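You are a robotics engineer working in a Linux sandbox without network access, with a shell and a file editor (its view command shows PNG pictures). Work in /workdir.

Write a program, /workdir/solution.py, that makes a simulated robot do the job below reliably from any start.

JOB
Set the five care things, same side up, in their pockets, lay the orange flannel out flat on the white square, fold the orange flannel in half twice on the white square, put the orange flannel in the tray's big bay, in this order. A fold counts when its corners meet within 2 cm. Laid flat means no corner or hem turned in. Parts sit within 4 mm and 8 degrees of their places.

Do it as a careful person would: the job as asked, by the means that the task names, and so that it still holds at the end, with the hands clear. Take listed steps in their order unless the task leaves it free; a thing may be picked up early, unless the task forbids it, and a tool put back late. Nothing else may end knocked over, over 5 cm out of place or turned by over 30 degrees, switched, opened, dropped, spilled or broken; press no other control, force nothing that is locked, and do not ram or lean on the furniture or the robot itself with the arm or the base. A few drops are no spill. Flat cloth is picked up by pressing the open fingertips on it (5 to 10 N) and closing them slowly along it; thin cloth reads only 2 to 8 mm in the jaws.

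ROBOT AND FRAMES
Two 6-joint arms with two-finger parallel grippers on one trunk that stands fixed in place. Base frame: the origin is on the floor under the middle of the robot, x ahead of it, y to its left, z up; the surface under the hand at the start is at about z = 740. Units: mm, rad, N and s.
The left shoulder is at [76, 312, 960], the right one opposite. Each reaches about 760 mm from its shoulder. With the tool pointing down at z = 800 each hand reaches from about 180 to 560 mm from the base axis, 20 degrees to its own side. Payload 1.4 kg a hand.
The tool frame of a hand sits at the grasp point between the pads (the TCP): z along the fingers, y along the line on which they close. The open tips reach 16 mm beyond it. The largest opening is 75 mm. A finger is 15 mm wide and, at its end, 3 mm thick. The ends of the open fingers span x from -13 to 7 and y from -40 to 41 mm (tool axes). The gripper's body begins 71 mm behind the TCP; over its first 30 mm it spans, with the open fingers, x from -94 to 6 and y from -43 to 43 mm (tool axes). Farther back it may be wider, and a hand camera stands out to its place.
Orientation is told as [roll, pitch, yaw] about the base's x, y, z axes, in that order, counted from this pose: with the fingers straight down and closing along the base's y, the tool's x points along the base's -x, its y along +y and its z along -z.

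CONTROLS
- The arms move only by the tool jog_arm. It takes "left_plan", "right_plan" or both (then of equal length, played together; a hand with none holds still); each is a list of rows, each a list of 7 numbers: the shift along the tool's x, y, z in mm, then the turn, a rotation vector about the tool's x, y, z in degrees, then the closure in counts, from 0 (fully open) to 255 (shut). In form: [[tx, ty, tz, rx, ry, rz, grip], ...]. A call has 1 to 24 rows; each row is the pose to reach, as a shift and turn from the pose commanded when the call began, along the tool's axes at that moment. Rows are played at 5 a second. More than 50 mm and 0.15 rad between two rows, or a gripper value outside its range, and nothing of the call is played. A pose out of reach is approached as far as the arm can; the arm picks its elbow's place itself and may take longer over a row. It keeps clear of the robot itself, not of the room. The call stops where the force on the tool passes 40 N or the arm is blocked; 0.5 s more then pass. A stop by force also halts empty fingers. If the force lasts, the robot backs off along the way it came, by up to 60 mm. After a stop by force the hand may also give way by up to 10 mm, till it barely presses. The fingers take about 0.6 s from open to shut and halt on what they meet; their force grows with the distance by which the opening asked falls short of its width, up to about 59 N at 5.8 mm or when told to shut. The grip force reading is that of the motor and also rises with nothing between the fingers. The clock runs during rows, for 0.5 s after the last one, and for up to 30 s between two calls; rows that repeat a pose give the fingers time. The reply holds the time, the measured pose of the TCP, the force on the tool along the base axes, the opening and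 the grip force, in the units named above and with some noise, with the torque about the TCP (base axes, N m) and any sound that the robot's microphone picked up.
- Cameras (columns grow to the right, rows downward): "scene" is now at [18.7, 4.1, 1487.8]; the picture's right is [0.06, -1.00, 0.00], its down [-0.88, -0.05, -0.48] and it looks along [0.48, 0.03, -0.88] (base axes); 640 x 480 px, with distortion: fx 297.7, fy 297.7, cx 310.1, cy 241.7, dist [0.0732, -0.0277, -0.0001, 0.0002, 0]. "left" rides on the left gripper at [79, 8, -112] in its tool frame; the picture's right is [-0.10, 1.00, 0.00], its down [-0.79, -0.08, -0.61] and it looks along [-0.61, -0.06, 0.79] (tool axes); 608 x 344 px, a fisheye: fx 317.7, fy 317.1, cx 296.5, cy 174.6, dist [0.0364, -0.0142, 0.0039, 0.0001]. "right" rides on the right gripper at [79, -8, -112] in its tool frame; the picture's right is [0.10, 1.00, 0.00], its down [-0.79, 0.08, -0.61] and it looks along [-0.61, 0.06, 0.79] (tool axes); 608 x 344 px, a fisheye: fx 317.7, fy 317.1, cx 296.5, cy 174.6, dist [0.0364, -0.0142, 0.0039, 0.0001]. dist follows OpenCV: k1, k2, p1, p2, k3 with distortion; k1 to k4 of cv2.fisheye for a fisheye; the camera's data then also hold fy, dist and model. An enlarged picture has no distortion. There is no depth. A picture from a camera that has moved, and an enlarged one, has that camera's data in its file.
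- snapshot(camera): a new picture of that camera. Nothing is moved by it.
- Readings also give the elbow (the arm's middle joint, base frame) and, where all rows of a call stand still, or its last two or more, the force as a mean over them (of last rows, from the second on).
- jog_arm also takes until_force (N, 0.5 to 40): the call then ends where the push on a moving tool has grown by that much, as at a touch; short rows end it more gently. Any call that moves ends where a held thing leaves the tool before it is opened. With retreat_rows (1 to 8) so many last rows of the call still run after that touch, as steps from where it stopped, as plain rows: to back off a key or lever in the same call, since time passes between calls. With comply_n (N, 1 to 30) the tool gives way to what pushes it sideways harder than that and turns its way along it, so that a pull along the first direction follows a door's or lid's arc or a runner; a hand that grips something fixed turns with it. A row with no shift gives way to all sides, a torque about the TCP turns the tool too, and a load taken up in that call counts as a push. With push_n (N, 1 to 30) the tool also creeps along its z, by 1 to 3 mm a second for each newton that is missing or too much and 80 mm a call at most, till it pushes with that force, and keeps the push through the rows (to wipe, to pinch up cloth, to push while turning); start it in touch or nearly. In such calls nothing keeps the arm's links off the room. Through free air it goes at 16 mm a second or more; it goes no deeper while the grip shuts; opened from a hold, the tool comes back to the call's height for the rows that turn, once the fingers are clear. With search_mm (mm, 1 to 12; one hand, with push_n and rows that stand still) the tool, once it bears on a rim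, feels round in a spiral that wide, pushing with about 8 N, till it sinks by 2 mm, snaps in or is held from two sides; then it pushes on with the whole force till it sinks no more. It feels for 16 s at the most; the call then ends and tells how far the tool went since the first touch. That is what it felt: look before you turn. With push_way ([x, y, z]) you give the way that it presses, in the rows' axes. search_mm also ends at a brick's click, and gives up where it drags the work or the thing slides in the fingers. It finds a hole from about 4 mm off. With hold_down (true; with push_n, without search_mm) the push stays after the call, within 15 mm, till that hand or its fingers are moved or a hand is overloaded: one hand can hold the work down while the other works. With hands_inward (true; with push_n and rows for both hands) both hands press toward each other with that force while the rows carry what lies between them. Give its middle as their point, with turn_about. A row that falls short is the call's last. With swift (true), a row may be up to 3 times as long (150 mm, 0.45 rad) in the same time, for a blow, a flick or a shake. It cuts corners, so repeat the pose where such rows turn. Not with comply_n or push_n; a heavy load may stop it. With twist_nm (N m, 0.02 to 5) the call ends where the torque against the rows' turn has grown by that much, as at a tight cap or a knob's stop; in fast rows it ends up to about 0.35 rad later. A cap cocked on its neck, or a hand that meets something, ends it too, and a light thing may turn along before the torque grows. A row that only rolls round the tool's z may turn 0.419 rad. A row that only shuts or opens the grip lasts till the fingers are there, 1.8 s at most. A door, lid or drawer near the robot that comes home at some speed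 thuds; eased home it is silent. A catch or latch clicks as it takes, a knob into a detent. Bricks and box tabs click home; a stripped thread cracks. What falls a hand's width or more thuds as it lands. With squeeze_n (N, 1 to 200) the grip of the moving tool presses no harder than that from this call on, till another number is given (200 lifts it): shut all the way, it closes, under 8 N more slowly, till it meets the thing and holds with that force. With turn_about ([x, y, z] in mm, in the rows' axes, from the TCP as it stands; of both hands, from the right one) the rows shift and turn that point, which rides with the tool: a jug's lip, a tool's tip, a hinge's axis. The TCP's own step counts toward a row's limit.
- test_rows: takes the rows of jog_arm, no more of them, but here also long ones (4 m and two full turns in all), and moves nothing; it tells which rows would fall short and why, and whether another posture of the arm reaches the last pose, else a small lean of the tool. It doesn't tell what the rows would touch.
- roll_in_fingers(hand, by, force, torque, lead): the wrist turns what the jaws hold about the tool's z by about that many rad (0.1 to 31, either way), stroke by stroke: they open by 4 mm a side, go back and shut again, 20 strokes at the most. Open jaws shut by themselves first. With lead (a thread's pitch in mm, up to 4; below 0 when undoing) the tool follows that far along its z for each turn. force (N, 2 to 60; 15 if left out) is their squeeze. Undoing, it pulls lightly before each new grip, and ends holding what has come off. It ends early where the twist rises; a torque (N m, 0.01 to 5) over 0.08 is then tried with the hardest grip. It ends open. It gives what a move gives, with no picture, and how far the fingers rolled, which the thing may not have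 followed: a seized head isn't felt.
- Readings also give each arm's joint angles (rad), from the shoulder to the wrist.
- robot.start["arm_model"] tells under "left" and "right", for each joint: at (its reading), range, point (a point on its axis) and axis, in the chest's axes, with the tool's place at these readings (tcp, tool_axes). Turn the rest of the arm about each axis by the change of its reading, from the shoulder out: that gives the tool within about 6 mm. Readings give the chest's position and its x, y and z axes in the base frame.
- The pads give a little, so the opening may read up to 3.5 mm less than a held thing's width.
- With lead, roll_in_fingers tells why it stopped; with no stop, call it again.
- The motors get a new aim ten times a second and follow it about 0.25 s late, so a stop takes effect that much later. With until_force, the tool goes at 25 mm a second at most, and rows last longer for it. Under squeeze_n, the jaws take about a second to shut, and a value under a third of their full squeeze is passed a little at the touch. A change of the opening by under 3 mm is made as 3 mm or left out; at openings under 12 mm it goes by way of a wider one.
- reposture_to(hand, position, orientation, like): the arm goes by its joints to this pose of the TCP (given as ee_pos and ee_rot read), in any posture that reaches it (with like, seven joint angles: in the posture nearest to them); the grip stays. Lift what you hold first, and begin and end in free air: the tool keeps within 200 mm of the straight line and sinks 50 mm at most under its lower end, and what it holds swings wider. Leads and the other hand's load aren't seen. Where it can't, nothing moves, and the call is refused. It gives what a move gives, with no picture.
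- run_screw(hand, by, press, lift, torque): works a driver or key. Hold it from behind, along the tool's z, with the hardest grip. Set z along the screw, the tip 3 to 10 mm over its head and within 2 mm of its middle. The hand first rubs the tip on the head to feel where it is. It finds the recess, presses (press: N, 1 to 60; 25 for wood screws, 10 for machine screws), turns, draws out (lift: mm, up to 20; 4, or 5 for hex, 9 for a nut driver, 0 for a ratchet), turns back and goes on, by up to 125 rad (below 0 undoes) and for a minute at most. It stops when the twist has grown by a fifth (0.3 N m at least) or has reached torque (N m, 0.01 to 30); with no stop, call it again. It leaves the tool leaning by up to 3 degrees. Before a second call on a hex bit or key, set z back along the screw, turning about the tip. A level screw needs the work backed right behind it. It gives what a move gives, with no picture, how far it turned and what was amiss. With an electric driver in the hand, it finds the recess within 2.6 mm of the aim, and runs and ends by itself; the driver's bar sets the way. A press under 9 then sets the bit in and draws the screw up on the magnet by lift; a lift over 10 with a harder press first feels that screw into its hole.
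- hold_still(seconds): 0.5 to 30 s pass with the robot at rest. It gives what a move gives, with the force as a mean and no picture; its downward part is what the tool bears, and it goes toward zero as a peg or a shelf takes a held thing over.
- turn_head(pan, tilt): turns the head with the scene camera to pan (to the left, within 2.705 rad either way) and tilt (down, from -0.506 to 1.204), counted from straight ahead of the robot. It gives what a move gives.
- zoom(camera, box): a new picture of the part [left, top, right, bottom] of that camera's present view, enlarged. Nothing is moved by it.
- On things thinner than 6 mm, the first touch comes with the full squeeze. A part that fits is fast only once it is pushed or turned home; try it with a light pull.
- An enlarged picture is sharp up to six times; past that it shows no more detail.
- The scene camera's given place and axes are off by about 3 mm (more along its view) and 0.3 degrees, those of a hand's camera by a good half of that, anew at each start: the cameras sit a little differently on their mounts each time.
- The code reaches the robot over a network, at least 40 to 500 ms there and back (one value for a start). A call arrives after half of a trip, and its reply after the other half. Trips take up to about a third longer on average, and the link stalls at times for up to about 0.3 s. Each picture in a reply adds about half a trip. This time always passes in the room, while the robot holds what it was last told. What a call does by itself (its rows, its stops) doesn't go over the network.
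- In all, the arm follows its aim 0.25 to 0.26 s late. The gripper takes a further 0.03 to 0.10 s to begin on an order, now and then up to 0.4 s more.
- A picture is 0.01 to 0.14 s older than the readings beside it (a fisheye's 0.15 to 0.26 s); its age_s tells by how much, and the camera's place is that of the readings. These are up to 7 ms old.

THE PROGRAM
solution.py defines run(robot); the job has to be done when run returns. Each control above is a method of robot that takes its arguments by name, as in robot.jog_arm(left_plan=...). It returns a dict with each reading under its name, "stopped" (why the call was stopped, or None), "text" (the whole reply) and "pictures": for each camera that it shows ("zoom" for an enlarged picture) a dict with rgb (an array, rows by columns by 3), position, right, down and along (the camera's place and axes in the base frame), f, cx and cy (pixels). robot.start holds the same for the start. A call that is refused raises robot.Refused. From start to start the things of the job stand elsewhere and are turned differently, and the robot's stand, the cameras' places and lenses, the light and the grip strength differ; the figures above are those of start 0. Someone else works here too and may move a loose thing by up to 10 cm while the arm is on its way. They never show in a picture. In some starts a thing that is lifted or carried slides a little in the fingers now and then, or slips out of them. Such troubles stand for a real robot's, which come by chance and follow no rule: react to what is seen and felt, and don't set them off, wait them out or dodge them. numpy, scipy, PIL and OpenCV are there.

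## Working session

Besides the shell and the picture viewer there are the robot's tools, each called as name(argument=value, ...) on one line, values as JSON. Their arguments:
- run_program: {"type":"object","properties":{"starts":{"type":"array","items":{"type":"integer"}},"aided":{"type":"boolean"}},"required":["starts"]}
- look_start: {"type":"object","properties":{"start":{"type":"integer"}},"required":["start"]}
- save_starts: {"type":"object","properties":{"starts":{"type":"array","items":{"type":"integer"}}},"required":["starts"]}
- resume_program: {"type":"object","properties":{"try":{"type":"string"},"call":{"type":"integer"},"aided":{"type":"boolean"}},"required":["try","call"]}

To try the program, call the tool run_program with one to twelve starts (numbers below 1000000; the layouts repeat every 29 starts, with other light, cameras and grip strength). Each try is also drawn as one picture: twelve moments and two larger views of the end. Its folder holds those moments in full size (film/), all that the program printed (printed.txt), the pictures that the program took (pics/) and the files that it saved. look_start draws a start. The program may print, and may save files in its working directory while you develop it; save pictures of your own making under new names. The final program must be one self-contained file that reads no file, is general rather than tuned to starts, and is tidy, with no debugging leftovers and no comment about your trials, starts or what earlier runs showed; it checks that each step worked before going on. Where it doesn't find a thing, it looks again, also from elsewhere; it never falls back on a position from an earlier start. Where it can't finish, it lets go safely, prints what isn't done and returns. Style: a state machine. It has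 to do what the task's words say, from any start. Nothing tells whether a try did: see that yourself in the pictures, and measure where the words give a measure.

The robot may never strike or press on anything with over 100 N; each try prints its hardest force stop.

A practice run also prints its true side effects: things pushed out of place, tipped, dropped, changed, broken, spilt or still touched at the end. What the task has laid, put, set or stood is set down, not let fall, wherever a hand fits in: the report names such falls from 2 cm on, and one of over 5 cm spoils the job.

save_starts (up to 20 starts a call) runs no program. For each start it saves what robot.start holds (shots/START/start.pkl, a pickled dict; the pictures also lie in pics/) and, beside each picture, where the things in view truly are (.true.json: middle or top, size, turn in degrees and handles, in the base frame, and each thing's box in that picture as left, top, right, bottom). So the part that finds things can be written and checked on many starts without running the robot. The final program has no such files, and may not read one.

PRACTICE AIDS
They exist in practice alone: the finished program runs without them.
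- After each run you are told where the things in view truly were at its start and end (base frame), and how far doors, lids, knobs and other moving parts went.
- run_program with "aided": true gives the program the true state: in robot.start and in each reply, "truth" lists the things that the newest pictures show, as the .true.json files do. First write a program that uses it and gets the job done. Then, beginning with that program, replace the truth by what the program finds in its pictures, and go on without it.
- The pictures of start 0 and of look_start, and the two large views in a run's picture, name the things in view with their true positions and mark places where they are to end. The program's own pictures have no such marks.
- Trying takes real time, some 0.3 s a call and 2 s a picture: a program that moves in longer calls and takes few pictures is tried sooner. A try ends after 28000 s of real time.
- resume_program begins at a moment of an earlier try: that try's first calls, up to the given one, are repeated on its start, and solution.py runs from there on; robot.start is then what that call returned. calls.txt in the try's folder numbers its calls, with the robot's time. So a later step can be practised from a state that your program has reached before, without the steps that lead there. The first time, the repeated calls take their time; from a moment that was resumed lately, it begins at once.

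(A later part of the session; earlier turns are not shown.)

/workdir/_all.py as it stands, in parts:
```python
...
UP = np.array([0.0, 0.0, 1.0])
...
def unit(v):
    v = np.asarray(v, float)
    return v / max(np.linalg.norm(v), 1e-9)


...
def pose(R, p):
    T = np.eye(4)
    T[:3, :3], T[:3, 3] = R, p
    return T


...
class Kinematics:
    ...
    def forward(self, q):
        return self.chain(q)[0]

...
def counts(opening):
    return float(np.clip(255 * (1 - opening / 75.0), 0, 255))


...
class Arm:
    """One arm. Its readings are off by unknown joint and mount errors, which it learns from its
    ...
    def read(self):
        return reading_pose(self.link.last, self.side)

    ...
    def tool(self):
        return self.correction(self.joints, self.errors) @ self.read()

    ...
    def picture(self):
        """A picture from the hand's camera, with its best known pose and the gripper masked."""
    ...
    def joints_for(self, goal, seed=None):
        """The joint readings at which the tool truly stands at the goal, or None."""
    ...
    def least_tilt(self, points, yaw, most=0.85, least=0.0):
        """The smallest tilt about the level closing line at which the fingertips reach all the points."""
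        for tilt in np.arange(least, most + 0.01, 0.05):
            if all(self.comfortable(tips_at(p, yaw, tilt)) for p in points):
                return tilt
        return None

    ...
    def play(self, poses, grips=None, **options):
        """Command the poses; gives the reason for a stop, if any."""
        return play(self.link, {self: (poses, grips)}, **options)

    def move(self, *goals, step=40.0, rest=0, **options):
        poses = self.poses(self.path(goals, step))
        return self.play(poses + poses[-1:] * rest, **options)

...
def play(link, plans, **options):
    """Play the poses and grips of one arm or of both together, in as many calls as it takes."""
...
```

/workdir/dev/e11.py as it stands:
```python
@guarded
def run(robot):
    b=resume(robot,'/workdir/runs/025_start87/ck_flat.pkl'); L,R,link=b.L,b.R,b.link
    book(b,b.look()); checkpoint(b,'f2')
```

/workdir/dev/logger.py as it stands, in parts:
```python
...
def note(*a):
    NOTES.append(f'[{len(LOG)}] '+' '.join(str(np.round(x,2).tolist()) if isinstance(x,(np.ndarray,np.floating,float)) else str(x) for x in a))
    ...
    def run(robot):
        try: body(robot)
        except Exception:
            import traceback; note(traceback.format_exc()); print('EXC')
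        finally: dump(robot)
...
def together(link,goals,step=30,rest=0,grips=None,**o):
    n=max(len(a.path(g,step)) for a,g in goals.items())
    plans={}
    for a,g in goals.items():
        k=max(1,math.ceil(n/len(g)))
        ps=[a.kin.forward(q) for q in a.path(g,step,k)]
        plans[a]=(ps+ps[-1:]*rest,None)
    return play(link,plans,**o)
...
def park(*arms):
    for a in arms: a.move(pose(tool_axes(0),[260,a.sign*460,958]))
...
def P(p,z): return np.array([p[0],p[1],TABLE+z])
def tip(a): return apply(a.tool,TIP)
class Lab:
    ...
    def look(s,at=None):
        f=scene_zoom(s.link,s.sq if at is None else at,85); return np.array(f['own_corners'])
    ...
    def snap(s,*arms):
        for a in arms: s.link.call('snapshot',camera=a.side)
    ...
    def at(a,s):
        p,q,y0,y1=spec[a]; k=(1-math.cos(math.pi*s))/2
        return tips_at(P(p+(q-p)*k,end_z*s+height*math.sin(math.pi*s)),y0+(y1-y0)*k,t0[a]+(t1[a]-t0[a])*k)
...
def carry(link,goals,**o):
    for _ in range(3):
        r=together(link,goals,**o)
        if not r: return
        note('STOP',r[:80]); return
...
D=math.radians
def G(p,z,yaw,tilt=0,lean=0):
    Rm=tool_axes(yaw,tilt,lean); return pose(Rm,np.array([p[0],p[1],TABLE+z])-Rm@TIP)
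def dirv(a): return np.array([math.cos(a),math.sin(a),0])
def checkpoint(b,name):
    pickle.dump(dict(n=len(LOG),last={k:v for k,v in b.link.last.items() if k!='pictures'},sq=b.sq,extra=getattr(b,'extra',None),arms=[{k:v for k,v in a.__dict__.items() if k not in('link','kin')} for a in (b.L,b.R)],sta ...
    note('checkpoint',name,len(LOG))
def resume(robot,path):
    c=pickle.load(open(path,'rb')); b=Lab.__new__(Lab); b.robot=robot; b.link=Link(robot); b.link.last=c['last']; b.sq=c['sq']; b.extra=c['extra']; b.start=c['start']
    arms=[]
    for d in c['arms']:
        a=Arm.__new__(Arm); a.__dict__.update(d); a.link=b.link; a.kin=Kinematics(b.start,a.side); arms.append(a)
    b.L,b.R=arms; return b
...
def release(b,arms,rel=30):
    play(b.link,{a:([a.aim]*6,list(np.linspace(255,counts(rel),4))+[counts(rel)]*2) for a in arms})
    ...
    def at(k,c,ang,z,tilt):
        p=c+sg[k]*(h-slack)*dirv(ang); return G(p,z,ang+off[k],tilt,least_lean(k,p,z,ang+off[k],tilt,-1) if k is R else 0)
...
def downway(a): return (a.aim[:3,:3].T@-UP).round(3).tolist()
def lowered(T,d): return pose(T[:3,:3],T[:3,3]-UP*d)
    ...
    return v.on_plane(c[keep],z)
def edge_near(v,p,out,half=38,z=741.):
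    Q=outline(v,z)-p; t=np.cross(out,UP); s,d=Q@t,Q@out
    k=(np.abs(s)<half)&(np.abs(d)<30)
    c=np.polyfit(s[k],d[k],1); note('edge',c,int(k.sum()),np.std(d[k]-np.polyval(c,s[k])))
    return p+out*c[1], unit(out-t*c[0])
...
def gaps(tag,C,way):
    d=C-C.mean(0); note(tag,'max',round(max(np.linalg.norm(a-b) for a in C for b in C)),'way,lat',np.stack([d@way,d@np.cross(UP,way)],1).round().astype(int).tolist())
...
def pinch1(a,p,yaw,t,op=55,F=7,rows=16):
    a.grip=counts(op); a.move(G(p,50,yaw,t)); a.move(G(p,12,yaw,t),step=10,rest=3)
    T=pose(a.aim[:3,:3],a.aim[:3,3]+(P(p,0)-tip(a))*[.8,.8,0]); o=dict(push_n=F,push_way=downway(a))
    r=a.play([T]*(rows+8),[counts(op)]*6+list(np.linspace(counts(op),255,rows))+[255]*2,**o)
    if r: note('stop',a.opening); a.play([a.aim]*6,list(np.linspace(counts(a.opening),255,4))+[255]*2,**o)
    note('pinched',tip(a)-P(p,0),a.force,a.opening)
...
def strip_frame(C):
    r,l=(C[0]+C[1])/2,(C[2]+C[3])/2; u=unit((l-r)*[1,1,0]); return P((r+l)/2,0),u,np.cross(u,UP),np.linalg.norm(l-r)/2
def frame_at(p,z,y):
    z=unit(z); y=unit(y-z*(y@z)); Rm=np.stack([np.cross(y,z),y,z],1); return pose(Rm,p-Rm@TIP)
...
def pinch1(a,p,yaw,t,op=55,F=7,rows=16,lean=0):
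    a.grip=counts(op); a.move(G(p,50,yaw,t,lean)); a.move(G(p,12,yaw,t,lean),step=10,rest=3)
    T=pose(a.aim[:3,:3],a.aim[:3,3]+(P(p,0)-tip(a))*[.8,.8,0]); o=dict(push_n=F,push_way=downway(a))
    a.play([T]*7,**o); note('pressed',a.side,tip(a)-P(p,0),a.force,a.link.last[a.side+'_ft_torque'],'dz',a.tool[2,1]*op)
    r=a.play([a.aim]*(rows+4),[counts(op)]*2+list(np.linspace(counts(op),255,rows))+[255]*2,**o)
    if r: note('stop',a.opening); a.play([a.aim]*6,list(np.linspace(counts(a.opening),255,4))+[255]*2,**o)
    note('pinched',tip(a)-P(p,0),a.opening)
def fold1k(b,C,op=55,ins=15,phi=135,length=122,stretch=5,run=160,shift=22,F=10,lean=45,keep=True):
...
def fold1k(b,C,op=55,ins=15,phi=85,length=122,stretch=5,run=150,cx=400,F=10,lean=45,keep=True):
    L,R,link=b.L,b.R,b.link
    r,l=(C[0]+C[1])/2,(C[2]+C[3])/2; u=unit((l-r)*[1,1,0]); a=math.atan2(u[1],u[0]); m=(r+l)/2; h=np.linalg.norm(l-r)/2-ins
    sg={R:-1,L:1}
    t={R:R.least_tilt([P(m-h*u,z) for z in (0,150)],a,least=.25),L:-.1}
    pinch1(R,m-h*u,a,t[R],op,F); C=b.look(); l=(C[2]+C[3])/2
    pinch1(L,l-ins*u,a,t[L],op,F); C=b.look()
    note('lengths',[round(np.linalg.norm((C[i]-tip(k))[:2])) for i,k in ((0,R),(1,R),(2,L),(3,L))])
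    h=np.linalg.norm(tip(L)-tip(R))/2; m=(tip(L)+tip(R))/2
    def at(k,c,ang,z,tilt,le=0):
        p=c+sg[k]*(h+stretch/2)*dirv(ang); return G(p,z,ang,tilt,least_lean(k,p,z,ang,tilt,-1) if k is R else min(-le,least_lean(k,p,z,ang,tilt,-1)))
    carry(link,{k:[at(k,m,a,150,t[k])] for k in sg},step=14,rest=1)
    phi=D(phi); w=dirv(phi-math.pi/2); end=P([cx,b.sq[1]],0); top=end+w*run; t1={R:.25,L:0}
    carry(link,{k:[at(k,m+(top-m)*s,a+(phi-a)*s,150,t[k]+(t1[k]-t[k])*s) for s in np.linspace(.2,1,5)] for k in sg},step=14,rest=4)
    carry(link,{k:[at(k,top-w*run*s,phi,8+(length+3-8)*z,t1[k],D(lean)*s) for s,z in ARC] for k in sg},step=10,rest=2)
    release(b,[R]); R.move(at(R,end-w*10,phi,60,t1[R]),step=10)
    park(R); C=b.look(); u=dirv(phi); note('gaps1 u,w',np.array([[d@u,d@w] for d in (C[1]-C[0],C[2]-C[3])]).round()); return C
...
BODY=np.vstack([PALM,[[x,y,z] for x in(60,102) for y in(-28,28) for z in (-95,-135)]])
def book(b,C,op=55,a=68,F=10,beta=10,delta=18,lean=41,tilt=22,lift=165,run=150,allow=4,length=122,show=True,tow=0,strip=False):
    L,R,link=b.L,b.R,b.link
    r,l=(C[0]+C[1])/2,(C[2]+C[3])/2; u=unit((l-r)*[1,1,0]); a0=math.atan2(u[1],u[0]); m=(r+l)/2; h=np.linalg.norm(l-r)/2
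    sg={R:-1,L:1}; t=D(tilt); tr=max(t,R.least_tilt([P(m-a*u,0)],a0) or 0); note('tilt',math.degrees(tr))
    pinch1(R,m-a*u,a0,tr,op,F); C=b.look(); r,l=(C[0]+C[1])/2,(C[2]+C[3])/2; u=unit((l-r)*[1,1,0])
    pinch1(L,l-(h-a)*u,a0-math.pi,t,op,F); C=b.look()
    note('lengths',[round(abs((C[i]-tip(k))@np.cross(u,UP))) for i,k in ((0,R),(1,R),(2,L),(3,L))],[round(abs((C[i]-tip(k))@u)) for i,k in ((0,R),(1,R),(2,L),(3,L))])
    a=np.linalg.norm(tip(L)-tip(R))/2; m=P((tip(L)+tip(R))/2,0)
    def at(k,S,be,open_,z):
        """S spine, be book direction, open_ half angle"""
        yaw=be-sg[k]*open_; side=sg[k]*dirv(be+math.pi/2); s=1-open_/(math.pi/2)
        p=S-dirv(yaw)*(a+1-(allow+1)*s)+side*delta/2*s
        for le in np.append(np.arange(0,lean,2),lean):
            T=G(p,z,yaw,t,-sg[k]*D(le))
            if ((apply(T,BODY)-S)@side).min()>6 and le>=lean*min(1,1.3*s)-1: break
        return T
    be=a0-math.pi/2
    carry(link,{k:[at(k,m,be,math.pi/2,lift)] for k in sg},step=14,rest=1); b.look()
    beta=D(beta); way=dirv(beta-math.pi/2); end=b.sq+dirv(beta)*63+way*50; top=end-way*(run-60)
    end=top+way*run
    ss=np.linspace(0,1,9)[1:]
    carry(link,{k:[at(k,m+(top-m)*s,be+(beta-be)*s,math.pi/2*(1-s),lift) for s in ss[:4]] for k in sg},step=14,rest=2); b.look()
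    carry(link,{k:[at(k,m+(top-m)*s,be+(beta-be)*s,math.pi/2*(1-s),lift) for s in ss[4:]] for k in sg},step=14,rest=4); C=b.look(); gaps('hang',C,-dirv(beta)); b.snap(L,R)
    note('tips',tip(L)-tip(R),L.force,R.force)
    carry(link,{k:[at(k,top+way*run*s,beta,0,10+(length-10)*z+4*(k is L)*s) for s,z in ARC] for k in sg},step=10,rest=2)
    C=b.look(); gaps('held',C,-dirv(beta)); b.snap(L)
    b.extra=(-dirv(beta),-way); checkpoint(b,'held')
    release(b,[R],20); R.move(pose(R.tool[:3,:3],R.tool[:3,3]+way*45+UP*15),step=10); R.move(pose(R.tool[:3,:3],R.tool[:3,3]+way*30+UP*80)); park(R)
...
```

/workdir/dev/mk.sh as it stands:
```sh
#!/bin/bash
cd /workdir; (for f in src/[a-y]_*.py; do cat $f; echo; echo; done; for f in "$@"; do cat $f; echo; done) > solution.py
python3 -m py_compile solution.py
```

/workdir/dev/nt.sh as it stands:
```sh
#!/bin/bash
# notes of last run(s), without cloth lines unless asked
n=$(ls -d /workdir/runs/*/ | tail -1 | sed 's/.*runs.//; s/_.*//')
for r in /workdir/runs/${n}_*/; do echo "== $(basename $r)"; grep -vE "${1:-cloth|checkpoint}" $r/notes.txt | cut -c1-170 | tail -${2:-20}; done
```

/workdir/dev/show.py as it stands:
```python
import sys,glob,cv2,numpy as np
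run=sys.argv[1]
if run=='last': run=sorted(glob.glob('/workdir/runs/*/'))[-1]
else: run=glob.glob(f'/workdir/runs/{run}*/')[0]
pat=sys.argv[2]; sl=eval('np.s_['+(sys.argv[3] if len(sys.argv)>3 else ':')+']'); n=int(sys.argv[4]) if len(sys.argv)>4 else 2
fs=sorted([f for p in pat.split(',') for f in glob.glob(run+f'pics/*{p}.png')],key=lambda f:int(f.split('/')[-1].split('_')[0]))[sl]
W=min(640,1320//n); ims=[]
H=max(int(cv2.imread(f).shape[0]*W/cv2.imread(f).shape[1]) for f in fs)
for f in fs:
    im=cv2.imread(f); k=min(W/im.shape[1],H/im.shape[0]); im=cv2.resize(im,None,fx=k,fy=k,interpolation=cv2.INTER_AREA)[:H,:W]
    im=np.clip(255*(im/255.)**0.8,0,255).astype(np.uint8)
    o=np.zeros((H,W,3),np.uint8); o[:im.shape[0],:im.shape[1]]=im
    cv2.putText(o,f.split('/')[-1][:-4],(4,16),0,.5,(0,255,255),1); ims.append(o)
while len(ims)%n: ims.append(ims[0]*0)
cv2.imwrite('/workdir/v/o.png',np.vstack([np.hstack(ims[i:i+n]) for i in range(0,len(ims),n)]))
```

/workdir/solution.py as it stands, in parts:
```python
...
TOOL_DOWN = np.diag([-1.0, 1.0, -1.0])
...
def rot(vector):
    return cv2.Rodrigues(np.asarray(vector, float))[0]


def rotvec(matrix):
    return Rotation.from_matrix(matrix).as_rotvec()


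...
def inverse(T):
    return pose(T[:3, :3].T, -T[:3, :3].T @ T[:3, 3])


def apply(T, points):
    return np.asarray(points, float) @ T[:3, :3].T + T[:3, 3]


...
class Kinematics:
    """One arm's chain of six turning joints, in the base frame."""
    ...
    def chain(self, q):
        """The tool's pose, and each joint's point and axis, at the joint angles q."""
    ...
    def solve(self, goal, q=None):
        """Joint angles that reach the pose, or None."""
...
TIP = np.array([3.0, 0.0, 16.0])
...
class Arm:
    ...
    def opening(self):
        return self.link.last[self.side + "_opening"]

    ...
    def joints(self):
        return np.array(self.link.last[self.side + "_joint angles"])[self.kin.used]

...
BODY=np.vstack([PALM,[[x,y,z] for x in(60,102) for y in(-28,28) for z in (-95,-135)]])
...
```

View /workdir/v/o.png

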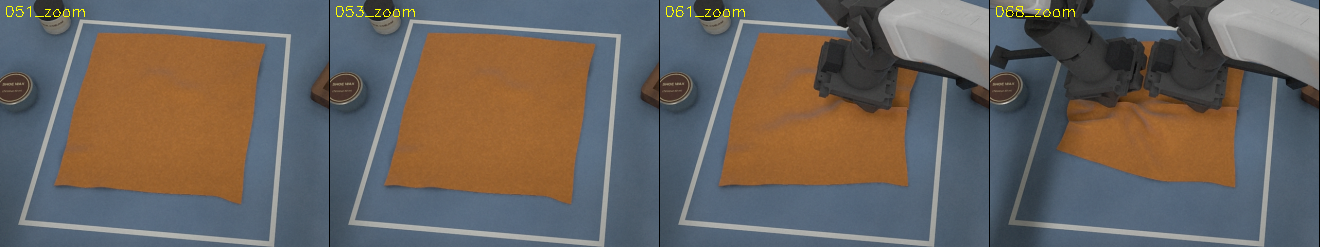

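```bash
cd /workdir; grep -E "lengths|pressed|tilt" runs/030*/notes.txt; cat >> dev/logger.py <<'EOF'
def pinchb(b,spots,t,op=55,F=10,rows=16):
    link=b.link
    for a in spots: a.grip=counts(op)
    together(link,{a:[G(p,60,y,t)] for a,(p,y) in spots.items()},step=45)
    together(link,{a:[G(p,13,y,t)] for a,(p,y) in spots.items()},step=10,rest=3)
    T={a:pose(a.aim[:3,:3],a.aim[:3,3]+(P(p,0)-tip(a))*[.8,.8,0]) for a,(p,y) in spots.items()}
    o=dict(push_n=F,push_way=downway(b.R))
    play(link,{a:([T[a]]*7,None) for a in spots},**o)
    for a,(p,y) in spots.items(): note('pressed',a.side,tip(a)-P(p,0),a.force,'dz',a.tool[2,1]*op)
    r=play(link,{a:([a.aim]*(rows+4),[counts(op)]*2+list(np.linspace(counts(op),255,rows))+[255]*2) for a in spots},**o)
    for _ in range(2):
        if r: note('stop',[a.opening for a in spots]); r=play(link,{a:([a.aim]*6,list(np.linspace(counts(a.opening),255,4))+[255]*2) for a in spots},**o)
    for a,(p,y) in spots.items(): note('pinched',tip(a)-P(p,0),a.opening)
EOF
python3 - <<'EOF'
s=open('/workdir/dev/logger.py').read()
s=s.replace("""    pinch1(R,m-a*u,a0,tr,op,F); C=b.look(); r,l=(C[0]+C[1])/2,(C[2]+C[3])/2; u=unit((l-r)*[1,1,0])
    pinch1(L,l-(h-a)*u,a0-math.pi,t,op,F); C=b.look()
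""","""    pinchb(b,{R:(m-a*u,a0),L:(m+a*u,a0-math.pi)},tr,op,F); C=b.look()
""")
s=s.replace("""    carry(link,{k:[at(k,m,be,math.pi/2,lift)] for k in sg},step=14,rest=1); b.look()
""","""    carry(link,{k:[G(tip(k),40,be-sg[k]*math.pi/2,tr)] for k in sg},step=14); m=m+[-50,-70,0]
    carry(link,{k:[at(k,m,be,math.pi/2,lift)] for k in sg},step=14,rest=1); b.look()
""")
s=s.replace("end=b.sq+dirv(beta)*63+way*50; top=end-way*(run-60)\n    end=top+way*run","end=b.sq+dirv(beta)*20+way*110; top=end-way*run")
open('/workdir/dev/logger.py','w').write(s)
EOF
dev/mk.sh dev/logger.py dev/e11.py
```

```text
[2] tilt 22.0
[5] pressed right [-1.44, -0.91, 6.03] [-1.43, -2.0, 10.23] [-0.03, 0.11, 0.05] dz 0.06
[11] pressed left [1.7, 4.06, 2.33] [1.38, 2.89, 12.74] [0.07, 0.27, -0.07] dz 0.74
[13] lengths [109, 111, 101, 72] [64, 65, 68, 62]
```

resume_program(try="025_start87", call=38, aided=true)

```text
start 87: the program ran to its end; ended at 96 s after 9 calls; force stops 0; side effects: flannel is still touched; picture: runs/031_start87/film.png
truly, at the start (base frame, mm): wooden care tray middle [550.0, -190.0, 751.0], turned 153.0 degrees; small wax tin middle [418.0, 399.0, 753.0], turned -83.0 degrees; crepe eraser middle [727.0, -449.0, 754.0], turned 77.0 degrees; small wax tin middle [494.0, -426.0, 753.0], turned 133.0 degrees; cream jar middle [551.0, 378.0, 764.0], turned -99.0 degrees; welt brush middle [682.0, 381.0, 758.0], turned 80.0 degrees; orange flannel middle [468.0, 167.0, 749.0], its own corners [[376.0, 80.0, 741.0], [512.0, 12.0, 743.0], [565.0, 255.0, 741.0], [421.0, 317.0, 741.0]], 57% lying open; white square top [397.0, 180.0, 740.0], turned -90.0 degrees; tray's big bay top [609.0, -220.0, 745.0], turned 153.0 degrees
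truly, at the end (base frame, mm): wooden care tray middle [550.0, -190.0, 751.0], turned 153.0 degrees; small wax tin middle [418.0, 399.0, 753.0], turned -83.0 degrees; crepe eraser middle [727.0, -449.0, 754.0], turned 77.0 degrees; small wax tin middle [494.0, -426.0, 753.0], turned 133.0 degrees; cream jar middle [551.0, 378.0, 764.0], turned -99.0 degrees; welt brush middle [682.0, 381.0, 758.0], turned 80.0 degrees; orange flannel middle [419.0, 189.0, 752.0], its own corners [[321.0, 59.0, 741.0], [523.0, 60.0, 742.0], [506.0, 317.0, 741.0], [312.0, 312.0, 743.0]], 80% lying open; white square top [397.0, 180.0, 740.0], turned -90.0 degrees; tray's big bay top [609.0, -220.0, 745.0], turned 153.0 degrees
EXC
```

```bash
cd /workdir; dev/nt.sh; python3 dev/show.py last zoom,left,right -10: 4
```

```text
== 031_start87
[9] Traceback (most recent call last):
  File "solution.py", line 621, in run
    try: body(robot)
         ~~~~^^^^^^^
  File "solution.py", line 1114, in run
    ~~~~^^^^^^^^^^^^
  File "solution.py", line 1085, in book
    carry(link,{k:[at(k,m,be,math.pi/2,lift)] for k in sg},step=14,rest=1); b.look()
    ~~~~~^^^^^^^^^^^^^^^^^^^^^^^^^^^^^^^^^^^^^^^^^^^^^^^^^^^^^^^^^^^^^^^^^
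  File "solution.py", line 726, in carry
    r=together(link,goals,**o)
  File "solution.py", line 652, in together
    n=max(len(a.path(g,step)) for a,g in goals.items())
  File "solution.py", line 652, in <genexpr>
    n=max(len(a.path(g,step)) for a,g in goals.items())
              ~~~~~~^^^^^^^^
  File "solution.py", line 530, in path
    raise Trouble(f"the {self.side} hand does not reach {np.round(goal[:3, 3])}")
<run_path>.Trouble: the right hand does not reach [377.  51. 917.]
```

View /workdir/v/o.png

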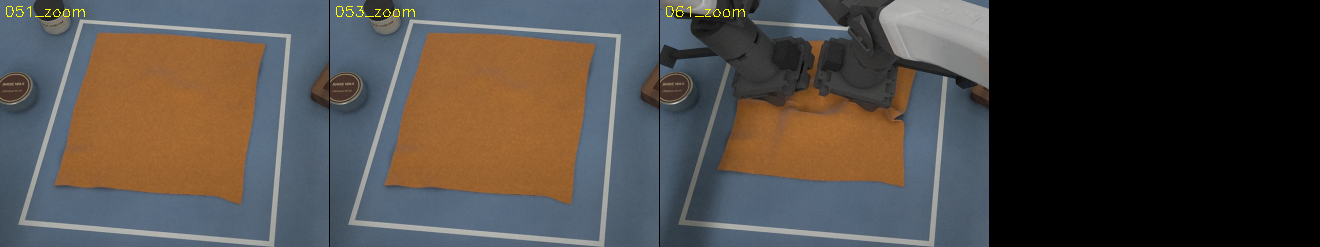

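```bash
cd /workdir; grep -E "lengths|pressed|tilt|pinched" runs/031*/notes.txt; cat > dev/dry.py <<'EOF'
"""Dry run of a resume experiment: perfect tracking, static cloth. usage: dry.py"""
import os,sys,re
os.makedirs('/tmp/dry',exist_ok=True); os.chdir('/tmp/dry')
src=open('/workdir/solution.py').read(); exec(compile(src,'solution.py','exec'))
path=re.findall(r"resume\(robot,'(.*?)'\)",src)[-1]; ck=pickle.load(open(path,'rb'))
cl=[l for l in open(os.path.dirname(path)+'/notes.txt') if 'cloth' in l and int(l[1:l.index(']')])<=ck['n']][-1]
CC=np.array(eval(re.search(r'(\[\[.*\]\])',cl).group(1)))
class Dry:
    def __init__(s):
        s.start=s.last=dict(ck['last']); s.kin={k:Kinematics(ck['start'],k) for k in('left','right')}; s.aim={a['side']:a['aim'] for a in ck['arms']}; s.worst={}
    def jog_arm(s,**k):
        s.last=dict(s.last,stopped=None)
        for side,kin in s.kin.items():
            rows=k.get(side+'_plan')
            if not rows: continue
            q=np.array(s.last[side+'_joint angles'])[kin.used]; prev=np.eye(4)
            for r in rows:
                Dm=pose(rot(np.radians(r[3:6])),r[:3]); e=inverse(prev)@Dm; prev=Dm
                assert np.linalg.norm(e[:3,3])<=50 and np.linalg.norm(rotvec(e[:3,:3]))<=.15,('row too long',side,e[:3,3],rotvec(e[:3,:3]))
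                T=s.aim[side]@Dm; q2=kin.solve(T,q); q=q if q2 is None else q2
            s.aim[side]=T; j=np.zeros(7); j[kin.used]=q
            s.last.update({side+'_joint angles':j,side+'_ee_pos':T[:3,3],side+'_ee_rot':Rotation.from_matrix(T[:3,:3]@TOOL_DOWN.T).as_euler('xyz'),side+'_opening':75*(1-r[6]/255)})
        return s.last
Lab.look=lambda s,at=None:CC.copy(); Lab.snap=lambda s,*a:None
run(Dry()); print('\n'.join(n for n in NOTES if 'Trace' in n or 'no pose' in n)[-700:] or 'dry ok')
EOF
sed -i 's/lift=165,run=150,allow/lift=135,run=150,allow/' dev/logger.py; dev/mk.sh dev/logger.py dev/e11.py; python3 dev/dry.py
```

```text
[2] tilt 22.0
[5] pressed right [-1.44, -1.54, 5.27] [-3.32, -4.04, 9.6] dz 0.24
[5] pressed left [-0.25, 1.79, 1.5] [-0.45, 2.19, 11.39] dz 0.49
[7] pinched [5.58, 8.89, 6.47] 2.0
[7] pinched [2.75, -1.29, 1.56] 2.0
[8] lengths [110, 107, 104, 106] [64, 68, 62, 62]
dry ok
```

resume_program(try="025_start87", call=38, aided=true)

```text
start 87: the program ran to its end; ended at 130 s after 32 calls; force stops 0; side effects: none; picture: runs/032_start87/film.png
truly, at the start (base frame, mm): wooden care tray middle [550.0, -190.0, 751.0], turned 153.0 degrees; small wax tin middle [418.0, 399.0, 753.0], turned -83.0 degrees; crepe eraser middle [727.0, -449.0, 754.0], turned 77.0 degrees; small wax tin middle [494.0, -426.0, 753.0], turned 133.0 degrees; cream jar middle [551.0, 378.0, 764.0], turned -99.0 degrees; welt brush middle [682.0, 381.0, 758.0], turned 80.0 degrees; orange flannel middle [468.0, 167.0, 749.0], its own corners [[376.0, 80.0, 741.0], [512.0, 12.0, 743.0], [565.0, 255.0, 741.0], [421.0, 317.0, 741.0]], 57% lying open; white square top [397.0, 180.0, 740.0], turned -90.0 degrees; tray's big bay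 top [609.0, -220.0, 745.0], turned 153.0 degrees
truly, at the end (base frame, mm): wooden care tray middle [550.0, -190.0, 751.0], turned 153.0 degrees; small wax tin middle [418.0, 399.0, 753.0], turned -83.0 degrees; crepe eraser middle [727.0, -449.0, 754.0], turned 77.0 degrees; small wax tin middle [494.0, -426.0, 753.0], turned 133.0 degrees; cream jar middle [551.0, 378.0, 764.0], turned -99.0 degrees; welt brush middle [682.0, 381.0, 758.0], turned 80.0 degrees; orange flannel middle [367.0, 88.0, 747.0], its own corners [[285.0, 128.0, 741.0], [320.0, 126.0, 741.0], [292.0, 122.0, 743.0], [312.0, 131.0, 746.0]], 27% lying open; white square top [397.0, 180.0, 740.0], turned -90.0 degrees; tray's big bay top [609.0, -220.0, 745.0], turned 153.0 degrees
```

```bash
cd /workdir; dev/nt.sh "cloth|check|press|pinch"; python3 dev/show.py last zoom,left,right -10: 4
```

```text
== 032_start87
[2] tilt 22.0
[6] stop [6.2, 7.0]
[8] lengths [111, 113, 88, 107] [60, 58, 71, 64]
[16] hang max 71 way,lat [[18, 12], [3, 20], [-16, -40], [-6, 8]]
[18] tips [-2.35, 18.66, 5.88] [1.49, 0.72, -0.29] [-1.33, -2.32, -0.01]
[21] held max 35 way,lat [[15, -6], [-16, 12], [11, 4], [-10, -10]]
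[28] moved max 35 way,lat [[17, -5], [-18, 3], [12, 7], [-11, -4]]
[32] gaps2 max 35 way,lat [[17, -4], [-17, 4], [11, 3], [-10, -2]]
```

View /workdir/v/o.png

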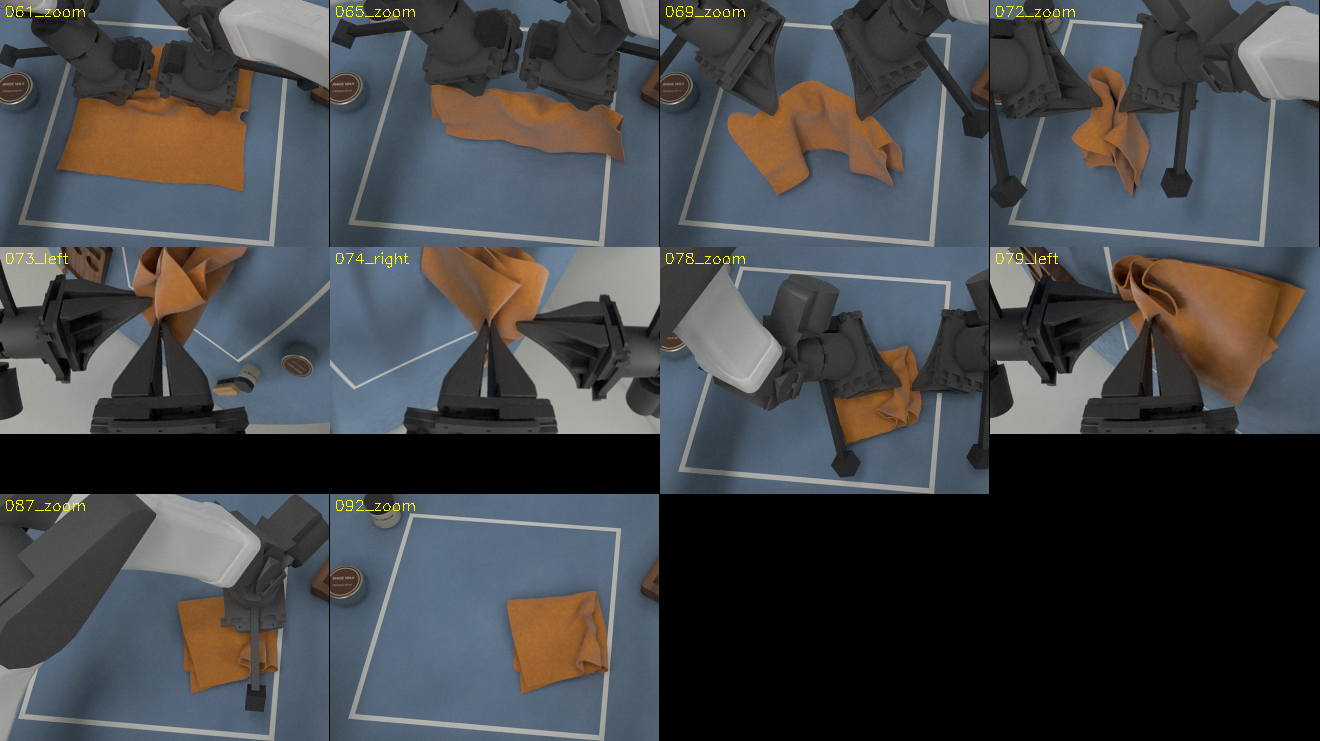

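```bash
cd /workdir; cat >> dev/logger.py <<'EOF'
def scoop(p,z,heading,dep,op,s):
    """lower fingertip at p,z; tool heading, depression dep; s: sign of tool y that is the upper finger"""
    h=dirv(heading); zt=h*math.cos(dep)-UP*math.sin(dep); up=h*math.sin(dep)+UP*math.cos(dep)
    return frame_at(P(p,z)+up*op/2,zt,s*up)
def zip_page(b,C,ins=22,hem=48,op=24,dep=45,z=5,over=0,endlean=10,slack=3,rel=True):
    A,link=b.L,b.link
    m,u,w,h=strip_frame(C); aw=math.atan2(w[1],w[0]); dep=D(dep)
    s=np.sign(A.tool[:3,1]@(w+UP)); p0=P(tip(A),0)
    corner=P((C[2]+C[3])/2,0); p1=corner-u*ins+w*((p0-corner)@w); p2=corner-u*ins-w*hem
    ps=[A.kin.forward(A.joints_for(scoop(p0,z,aw,dep,o,s))) for o in np.linspace(3,op,4)]
    A.play(ps+ps[-1:],[counts(o) for o in np.linspace(3,op,4)]+[counts(op)])
    A.move(*[scoop(p0+(p1-p0)*k,z,aw-k*math.pi/2,dep,op,s) for k in np.linspace(0,1,5)[1:]],step=16,rest=1); b.look(); b.snap(A)
    A.move(scoop(p2,z,aw-math.pi/2,dep,op,s),step=6,rest=2); C=b.look(); b.snap(A); note('after zip',C[2]-C[3],P((C[2]+C[3])/2,0)-corner)
    ps=[A.kin.forward(A.joints_for(scoop(p2,z,aw-math.pi/2,dep,o,s))) for o in np.linspace(op,3,5)]
    A.play(ps+ps[-1:]*2,[counts(o) for o in np.linspace(op,0,5)]+[255]*2); note('clamp',A.opening); C=b.look(); b.snap(A)
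    checkpoint(b,'zip'); return turn_page(b,C,s,over=over,endlean=endlean,slack=slack,rel=rel)
def turn_page(b,C,s,over=0,endlean=10,slack=3,rel=True,side=0):
    A=b.L; m,u,w,h=strip_frame(C); d=-u; p=P(tip(A),0); r=(m-p)@d; c=p+d*r; ad=math.atan2(d[1],d[0]); note('r',r,h,(m-p)@w)
    def at(k):
        th=k*math.pi; rr=r-slack*math.sin(th)
        return scoop(c-d*rr*math.cos(th)+(d*over+w*side)*k,6+6*k+rr*math.sin(th),ad,D(45+(45+endlean)*min(1,k*1.3)),3,s)
    k0=0
    for k in (.5,1):
        A.move(*[at(x) for x in np.arange(k,k0+.01,-.0625)[::-1]],step=14,rest=2); k0=k; C=b.look()
    b.snap(A); gaps('held',C,d); b.extra=(d,w)
    if rel:
        release(b,[A],16); T=A.tool
        A.move(pose(T[:3,:3],T[:3,3]+d*30+UP*22),step=8); A.move(pose(T[:3,:3],T[:3,3]+d*20+UP*90)); park(A); C=b.look(); gaps('gaps2',C,d)
    return C
EOF
python3 - <<'EOF'
s=open('/workdir/dev/logger.py').read()
s=s.replace("""    t={R:R.least_tilt([P(m-h*u,z) for z in (0,150)],a,least=.25),L:-.1}
    pinch1(R,m-h*u,a,t[R],op,F); C=b.look(); l=(C[2]+C[3])/2
    pinch1(L,l-ins*u,a,t[L],op,F); C=b.look()""","""    t={R:R.least_tilt([P(m-h*u,z) for z in (0,135)],a,least=.25),L:-.1}
    pinch1(R,m-h*u,a,t[R],op,F); C=b.look(); l=(C[2]+C[3])/2
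    pinch1(L,l-(ins+4)*u,a,t[L],op,F); C=b.look()""")
open('/workdir/dev/logger.py','w').write(s)
EOF
cat > dev/e11.py <<'EOF'
@guarded
def run(robot):
    b=resume(robot,'/workdir/runs/025_start87/ck_flat.pkl'); L,R,link=b.L,b.R,b.link
    C=fold1k(b,b.look(),phi=90,cx=350); checkpoint(b,'f1')
    zip_page(b,C); checkpoint(b,'f2')
EOF
dev/mk.sh dev/logger.py dev/e11.py
```

```text
(no output)
```

resume_program(try="025_start87", call=38, aided=true)

```text
start 87: the program ran to its end; ended at 156 s after 40 calls; force stops 0; side effects: none; picture: runs/033_start87/film.png
truly, at the start (base frame, mm): wooden care tray middle [550.0, -190.0, 751.0], turned 153.0 degrees; small wax tin middle [418.0, 399.0, 753.0], turned -83.0 degrees; crepe eraser middle [727.0, -449.0, 754.0], turned 77.0 degrees; small wax tin middle [494.0, -426.0, 753.0], turned 133.0 degrees; cream jar middle [551.0, 378.0, 764.0], turned -99.0 degrees; welt brush middle [682.0, 381.0, 758.0], turned 80.0 degrees; orange flannel middle [468.0, 167.0, 749.0], its own corners [[376.0, 80.0, 741.0], [512.0, 12.0, 743.0], [565.0, 255.0, 741.0], [421.0, 317.0, 741.0]], 57% lying open; white square top [397.0, 180.0, 740.0], turned -90.0 degrees; tray's big bay top [609.0, -220.0, 745.0], turned 153.0 degrees
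truly, at the end (base frame, mm): wooden care tray middle [550.0, -190.0, 751.0], turned 153.0 degrees; small wax tin middle [418.0, 399.0, 753.0], turned -83.0 degrees; crepe eraser middle [727.0, -449.0, 754.0], turned 77.0 degrees; small wax tin middle [494.0, -426.0, 753.0], turned 133.0 degrees; cream jar middle [551.0, 378.0, 764.0], turned -99.0 degrees; welt brush middle [682.0, 381.0, 758.0], turned 80.0 degrees; orange flannel middle [412.0, 102.0, 745.0], its own corners [[467.0, 45.0, 741.0], [469.0, 43.0, 743.0], [471.0, 35.0, 746.0], [477.0, 44.0, 746.0]], 29% lying open; white square top [397.0, 180.0, 740.0], turned -90.0 degrees; tray's big bay top [609.0, -220.0, 745.0], turned 153.0 degrees
```

```bash
cd /workdir; dev/nt.sh "cloth|press|pinch"; python3 dev/show.py last zoom,left,right -12: 4
```

```text
== 033_start87
[12] lengths [112, 113, 110, 113]
[20] gaps1 u,w [[-3.0, 2.0], [-0.0, -1.0]]
[20] checkpoint f1 20
[27] after zip [0.0, 0.0, 2.0] [22.5, -12.0, 0.0]
[28] clamp 2.5
[30] checkpoint zip 30
[30] r 105.33 124.12 64.85
[35] held max 19 way,lat [[0, -3], [2, -2], [0, 3], [-3, 2]]
[40] gaps2 max 12 way,lat [[-3, -4], [-1, -2], [7, 1], [-3, 6]]
[40] checkpoint f2 40
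```

View /workdir/v/o.png

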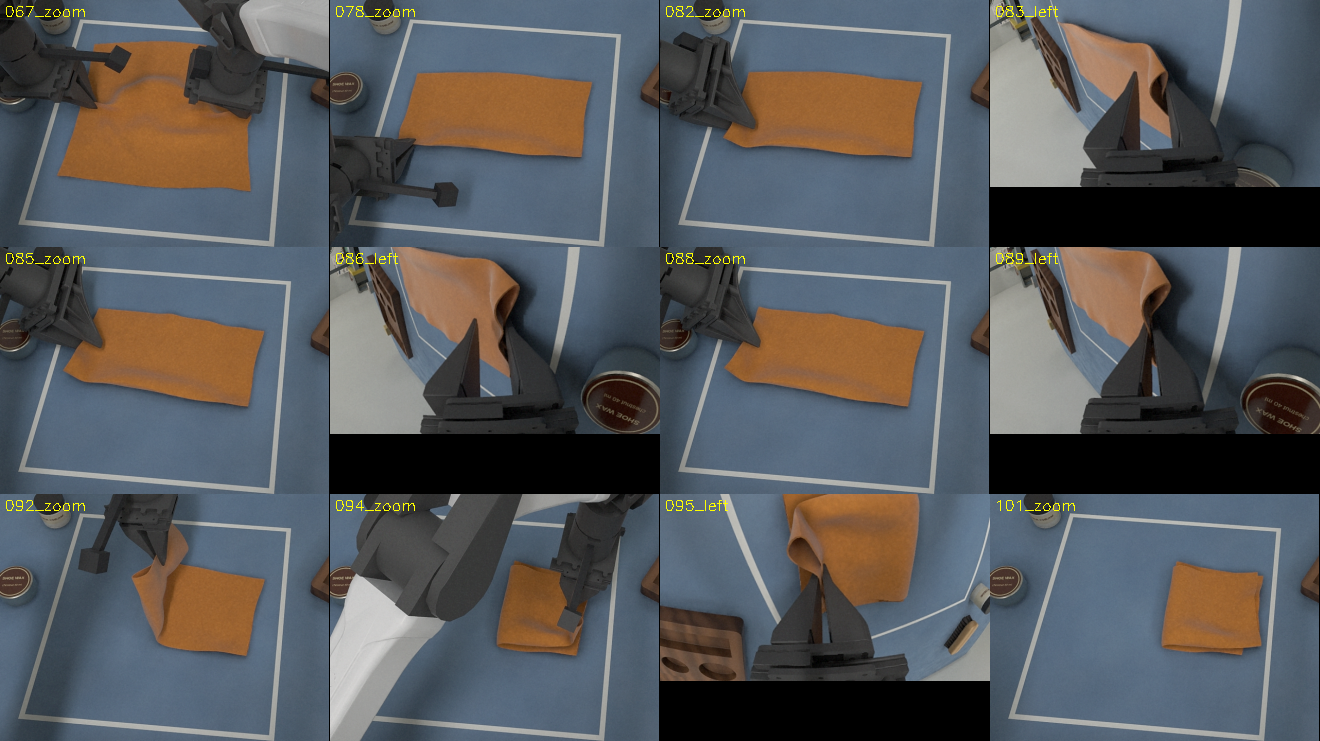

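```bash
cd /workdir; cat >> dev/logger.py <<'EOF'
def hold(a,p,yaw,tilt,lean,F=3):
    a.grip=255; a.move(G(p,60,yaw,tilt,lean)); a.move(G(p,18,yaw,tilt,lean),step=10,rest=2)
    a.play([a.aim]*8,push_n=F,push_way=downway(a),hold_down=True); note('hold',tip(a)-P(p,0),a.force)
def unhold(a):
    T=a.tool; a.move(lowered(T,-25),step=8); a.move(lowered(T,-80)); park(a)
def under(b,edge,h,op=40,dep=42,z=3,depth=25,s=1,rise=0):
    A=b.R; ah=math.atan2(h[1],h[0]); dep=D(dep); A.grip=counts(op)
    A.move(scoop(edge-h*20,60,ah,dep,op,s)); A.move(scoop(edge-h*18,10,ah,dep,op,s),step=10,rest=2)
    A.move(scoop(edge-h*15,z,ah,dep,op,s),step=4,rest=2); note('low',A.force,tip(A))
    for k in (.4,1):
        A.move(scoop(edge+h*depth*k,z+rise*(k<1),ah,dep,op,s),step=4,rest=2); C=b.look(); b.snap(A)
    ps=[A.kin.forward(A.joints_for(scoop(edge+h*depth,z,ah,dep,o,s))) for o in np.linspace(op,5,7)]
    A.play(ps+ps[-1:]*2,[counts(o) for o in np.linspace(op,0,7)]+[255]*2); note('clamp',A.opening); C=b.look(); b.snap(A); gaps('clamped',C,h)
EOF
cat > dev/e11.py <<'EOF'
@guarded
def run(robot):
    b=resume(robot,'/workdir/runs/033_start87/ck_f2.pkl'); L,R,link=b.L,b.R,b.link
    d,w=b.extra; C=b.look(); c=P(C.mean(0),0); m=c-d*62-w*60
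    L.grip=0; L.move(G(m-d*70,110,math.atan2(d[1],d[0]),0),rest=4); v=L.picture()
    e,out=edge_near(v,m-w*62,-w,z=745); note('edge',e,out)
    hold(L,e-out*60-d*20,D(-90),.4,-.3)
    under(b,P(e,0)+d*5,-out,s=1)
    unhold(L); checkpoint(b,'under')
EOF
dev/mk.sh dev/logger.py dev/e11.py; python3 - <<'EOF'
import re
s=open('/workdir/dev/dry.py').read()
if 'edge_near' not in s:
    s=s.replace("run(Dry())","edge_near=lambda v,p,out,**k:(p,out); Arm.picture=lambda s:None\nrun(Dry())")
open('/workdir/dev/dry.py','w').write(s)
EOF
python3 dev/dry.py
```

```text
EXC
[4] Traceback (most recent call last):
  File "solution.py", line 621, in run
  File "solution.py", line 1160, in run
  File "solution.py", line 1146, in under
  File "solution.py", line 564, in move
  File "solution.py", line 530, in path
Trouble: the right hand does not reach [335. 106. 826.]
```

```bash
cd /workdir; sed -i 's/-out,s=1)/-out,s=-1)/' dev/e11.py; dev/mk.sh dev/logger.py dev/e11.py; python3 dev/dry.py
```

```text
dry ok
```

resume_program(try="033_start87", call=78, aided=true)

```text
start 87: the program ran to its end; ended at 188 s after 22 calls; force stops 1, the hardest at 40 N; side effects: flannel is still touched; picture: runs/034_start87/film.png
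truly, at the start (base frame, mm): wooden care tray middle [550.0, -190.0, 751.0], turned 153.0 degrees; small wax tin middle [418.0, 399.0, 753.0], turned -83.0 degrees; crepe eraser middle [727.0, -449.0, 754.0], turned 77.0 degrees; small wax tin middle [494.0, -426.0, 753.0], turned 133.0 degrees; cream jar middle [551.0, 378.0, 764.0], turned -99.0 degrees; welt brush middle [682.0, 381.0, 758.0], turned 80.0 degrees; orange flannel middle [468.0, 167.0, 749.0], its own corners [[376.0, 80.0, 741.0], [512.0, 12.0, 743.0], [565.0, 255.0, 741.0], [421.0, 317.0, 741.0]], 57% lying open; white square top [397.0, 180.0, 740.0], turned -90.0 degrees; tray's big bay top [609.0, -220.0, 745.0], turned 153.0 degrees
truly, at the end (base frame, mm): wooden care tray middle [550.0, -190.0, 751.0], turned 153.0 degrees; small wax tin middle [418.0, 399.0, 753.0], turned -83.0 degrees; crepe eraser middle [727.0, -449.0, 754.0], turned 77.0 degrees; small wax tin middle [494.0, -426.0, 753.0], turned 133.0 degrees; cream jar middle [551.0, 378.0, 764.0], turned -99.0 degrees; welt brush middle [682.0, 381.0, 758.0], turned 80.0 degrees; orange flannel middle [414.0, 101.0, 747.0], its own corners [[467.0, 45.0, 741.0], [469.0, 43.0, 743.0], [473.0, 35.0, 744.0], [479.0, 43.0, 746.0]], 27% lying open; white square top [397.0, 180.0, 740.0], turned -90.0 degrees; tray's big bay top [609.0, -220.0, 745.0], turned 153.0 degrees
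```

```bash
cd /workdir; dev/nt.sh "cloth|press|pinch"; grep -n -i "force\|stop" runs/034*/calls.txt | tail -3 | cut -c1-200; tail -24 runs/034*/calls.txt | cut -c1-60 | head -3; python3 dev/show.py last zoom,left,right -7: 4
```

```text
== 034_start87
[4] edge [0.21, 5.76] 14 0.35
[4] edge [348.36, 113.35, 740.0] [-0.99, -0.13, 0.0]
[7] hold [3.52, 1.4, 5.3] [-0.32, -0.35, 2.19]
[10] low [-13.91, -3.2, 16.63] [342.51, 103.86, 761.51]
[17] clamp 4.3
[19] clamped max 13 way,lat [[-5, 4], [-3, 2], [0, -7], [7, 1]]
[22] checkpoint under 22
77 155.7 s jog_arm
78 155.8 s zoom
79 156.0 s snapshot
```

View /workdir/v/o.png

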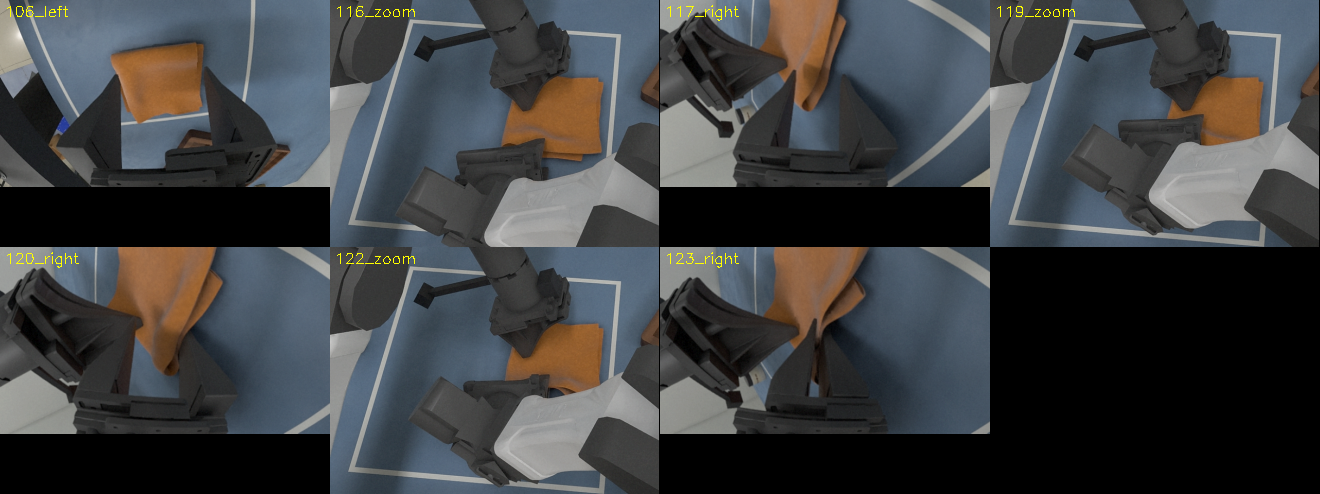

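```bash
cd /workdir; python3 - <<'EOF'
import pickle,numpy as np
_,L,_=pickle.load(open('runs/034_start87/log.pkl','rb'))
for i,(n,k,r) in enumerate(L):
    if n=='jog_arm' and 'right_plan' in k and i<16: print(i,len(k['right_plan']),str(r['stopped'])[:90],r['right_ee_pos'],r['right_contact_force'],r['right_ft_torque'],np.round(r['right_joint angles'],2).tolist())
EOF
```

```text
7 16 None [321.7, 109.6, 819.4] [-1.0, -2.4, 0.3] [-0.01, 0.06, -0.07] [1.28, 0.85, 0.0, 1.54, 0.34, 2.34, -0.6]
8 8 None [325.5, 112.4, 778.2] [-7.1, -3.3, 8.6] [0.02, 0.26, 0.01] [1.28, 0.96, 0.0, 1.54, 0.2, 2.37, -0.64]
9 4 None [326.7, 112.4, 777.2] [-13.3, -3.6, 16.3] [0.03, 0.48, 0.07] [1.28, 0.98, 0.0, 1.53, 0.2, 2.39, -0.66]
10 9 stopped in row 4 (right hand): the force on the tool passed its limit at 40 N (the reading [329.6, 116.0, 779.7] [-1.5, -0.1, 3.5] [0.01, 0.11, 0.02] [1.28, 0.98, 0.0, 1.52, 0.19, 2.39, -0.67]
13 13 None [367.1, 121.2, 777.8] [-10.2, -1.8, 10.0] [0.05, 0.35, 0.03] [1.2, 1.02, 0.0, 1.42, 0.19, 2.32, -0.72]
```

```bash
cd /workdir; cat > /tmp/t.py <<'EOF'
exec(open('/workdir/solution.py').read())
b=resume(type('R',(),{'start':pickle.load(open('/workdir/runs/033_start87/ck_f2.pkl','rb'))['last']}),'/workdir/runs/033_start87/ck_f2.pkl'); R=b.R
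for q in ([1.28,.98,1.53,.2,2.39,-.66],[1.2,1.02,1.42,.19,2.32,-.72]):
    T,p,a=R.kin.chain(np.array(q)+R.errors[:6]); print((p+R.errors[6:9]).round().tolist(), apply(T,TIP)+R.errors[6:9], (apply(T,BODY)+R.errors[6:9])[:,2].min())
print(np.degrees(R.errors[:6]),R.errors[6:9])
EOF
python3 /tmp/t.py; ls runs/034*/film | tr '\n' ' '
```

```text
[[62.0, -303.0, 921.0], [68.0, -284.0, 962.0], [134.0, -75.0, 1110.0], [192.0, 107.0, 946.0], [212.0, 171.0, 895.0], [228.0, 139.0, 856.0]] [345.4854397  102.71116141 762.73877525] 761.3240445830775
[[62.0, -303.0, 921.0], [70.0, -284.0, 962.0], [154.0, -76.0, 1101.0], [230.0, 111.0, 951.0], [257.0, 177.0, 905.0], [270.0, 148.0, 863.0]] [384.98679237 115.44049994 764.91180818] 769.7375512512139
[-0.84885019 -0.29497936  0.8600743  -0.34193895 -2.26588791  1.57189819] [ 2.28605497 -2.48649928  1.80872453]
00_71s.png 01_77s.png 02_95s.png 03_102s.png 04_110s.png 05_126s.png 06_133s.png 07_152s.png 08_156s.png 09_166s.png 10_188s.png 11_188s.png 
```

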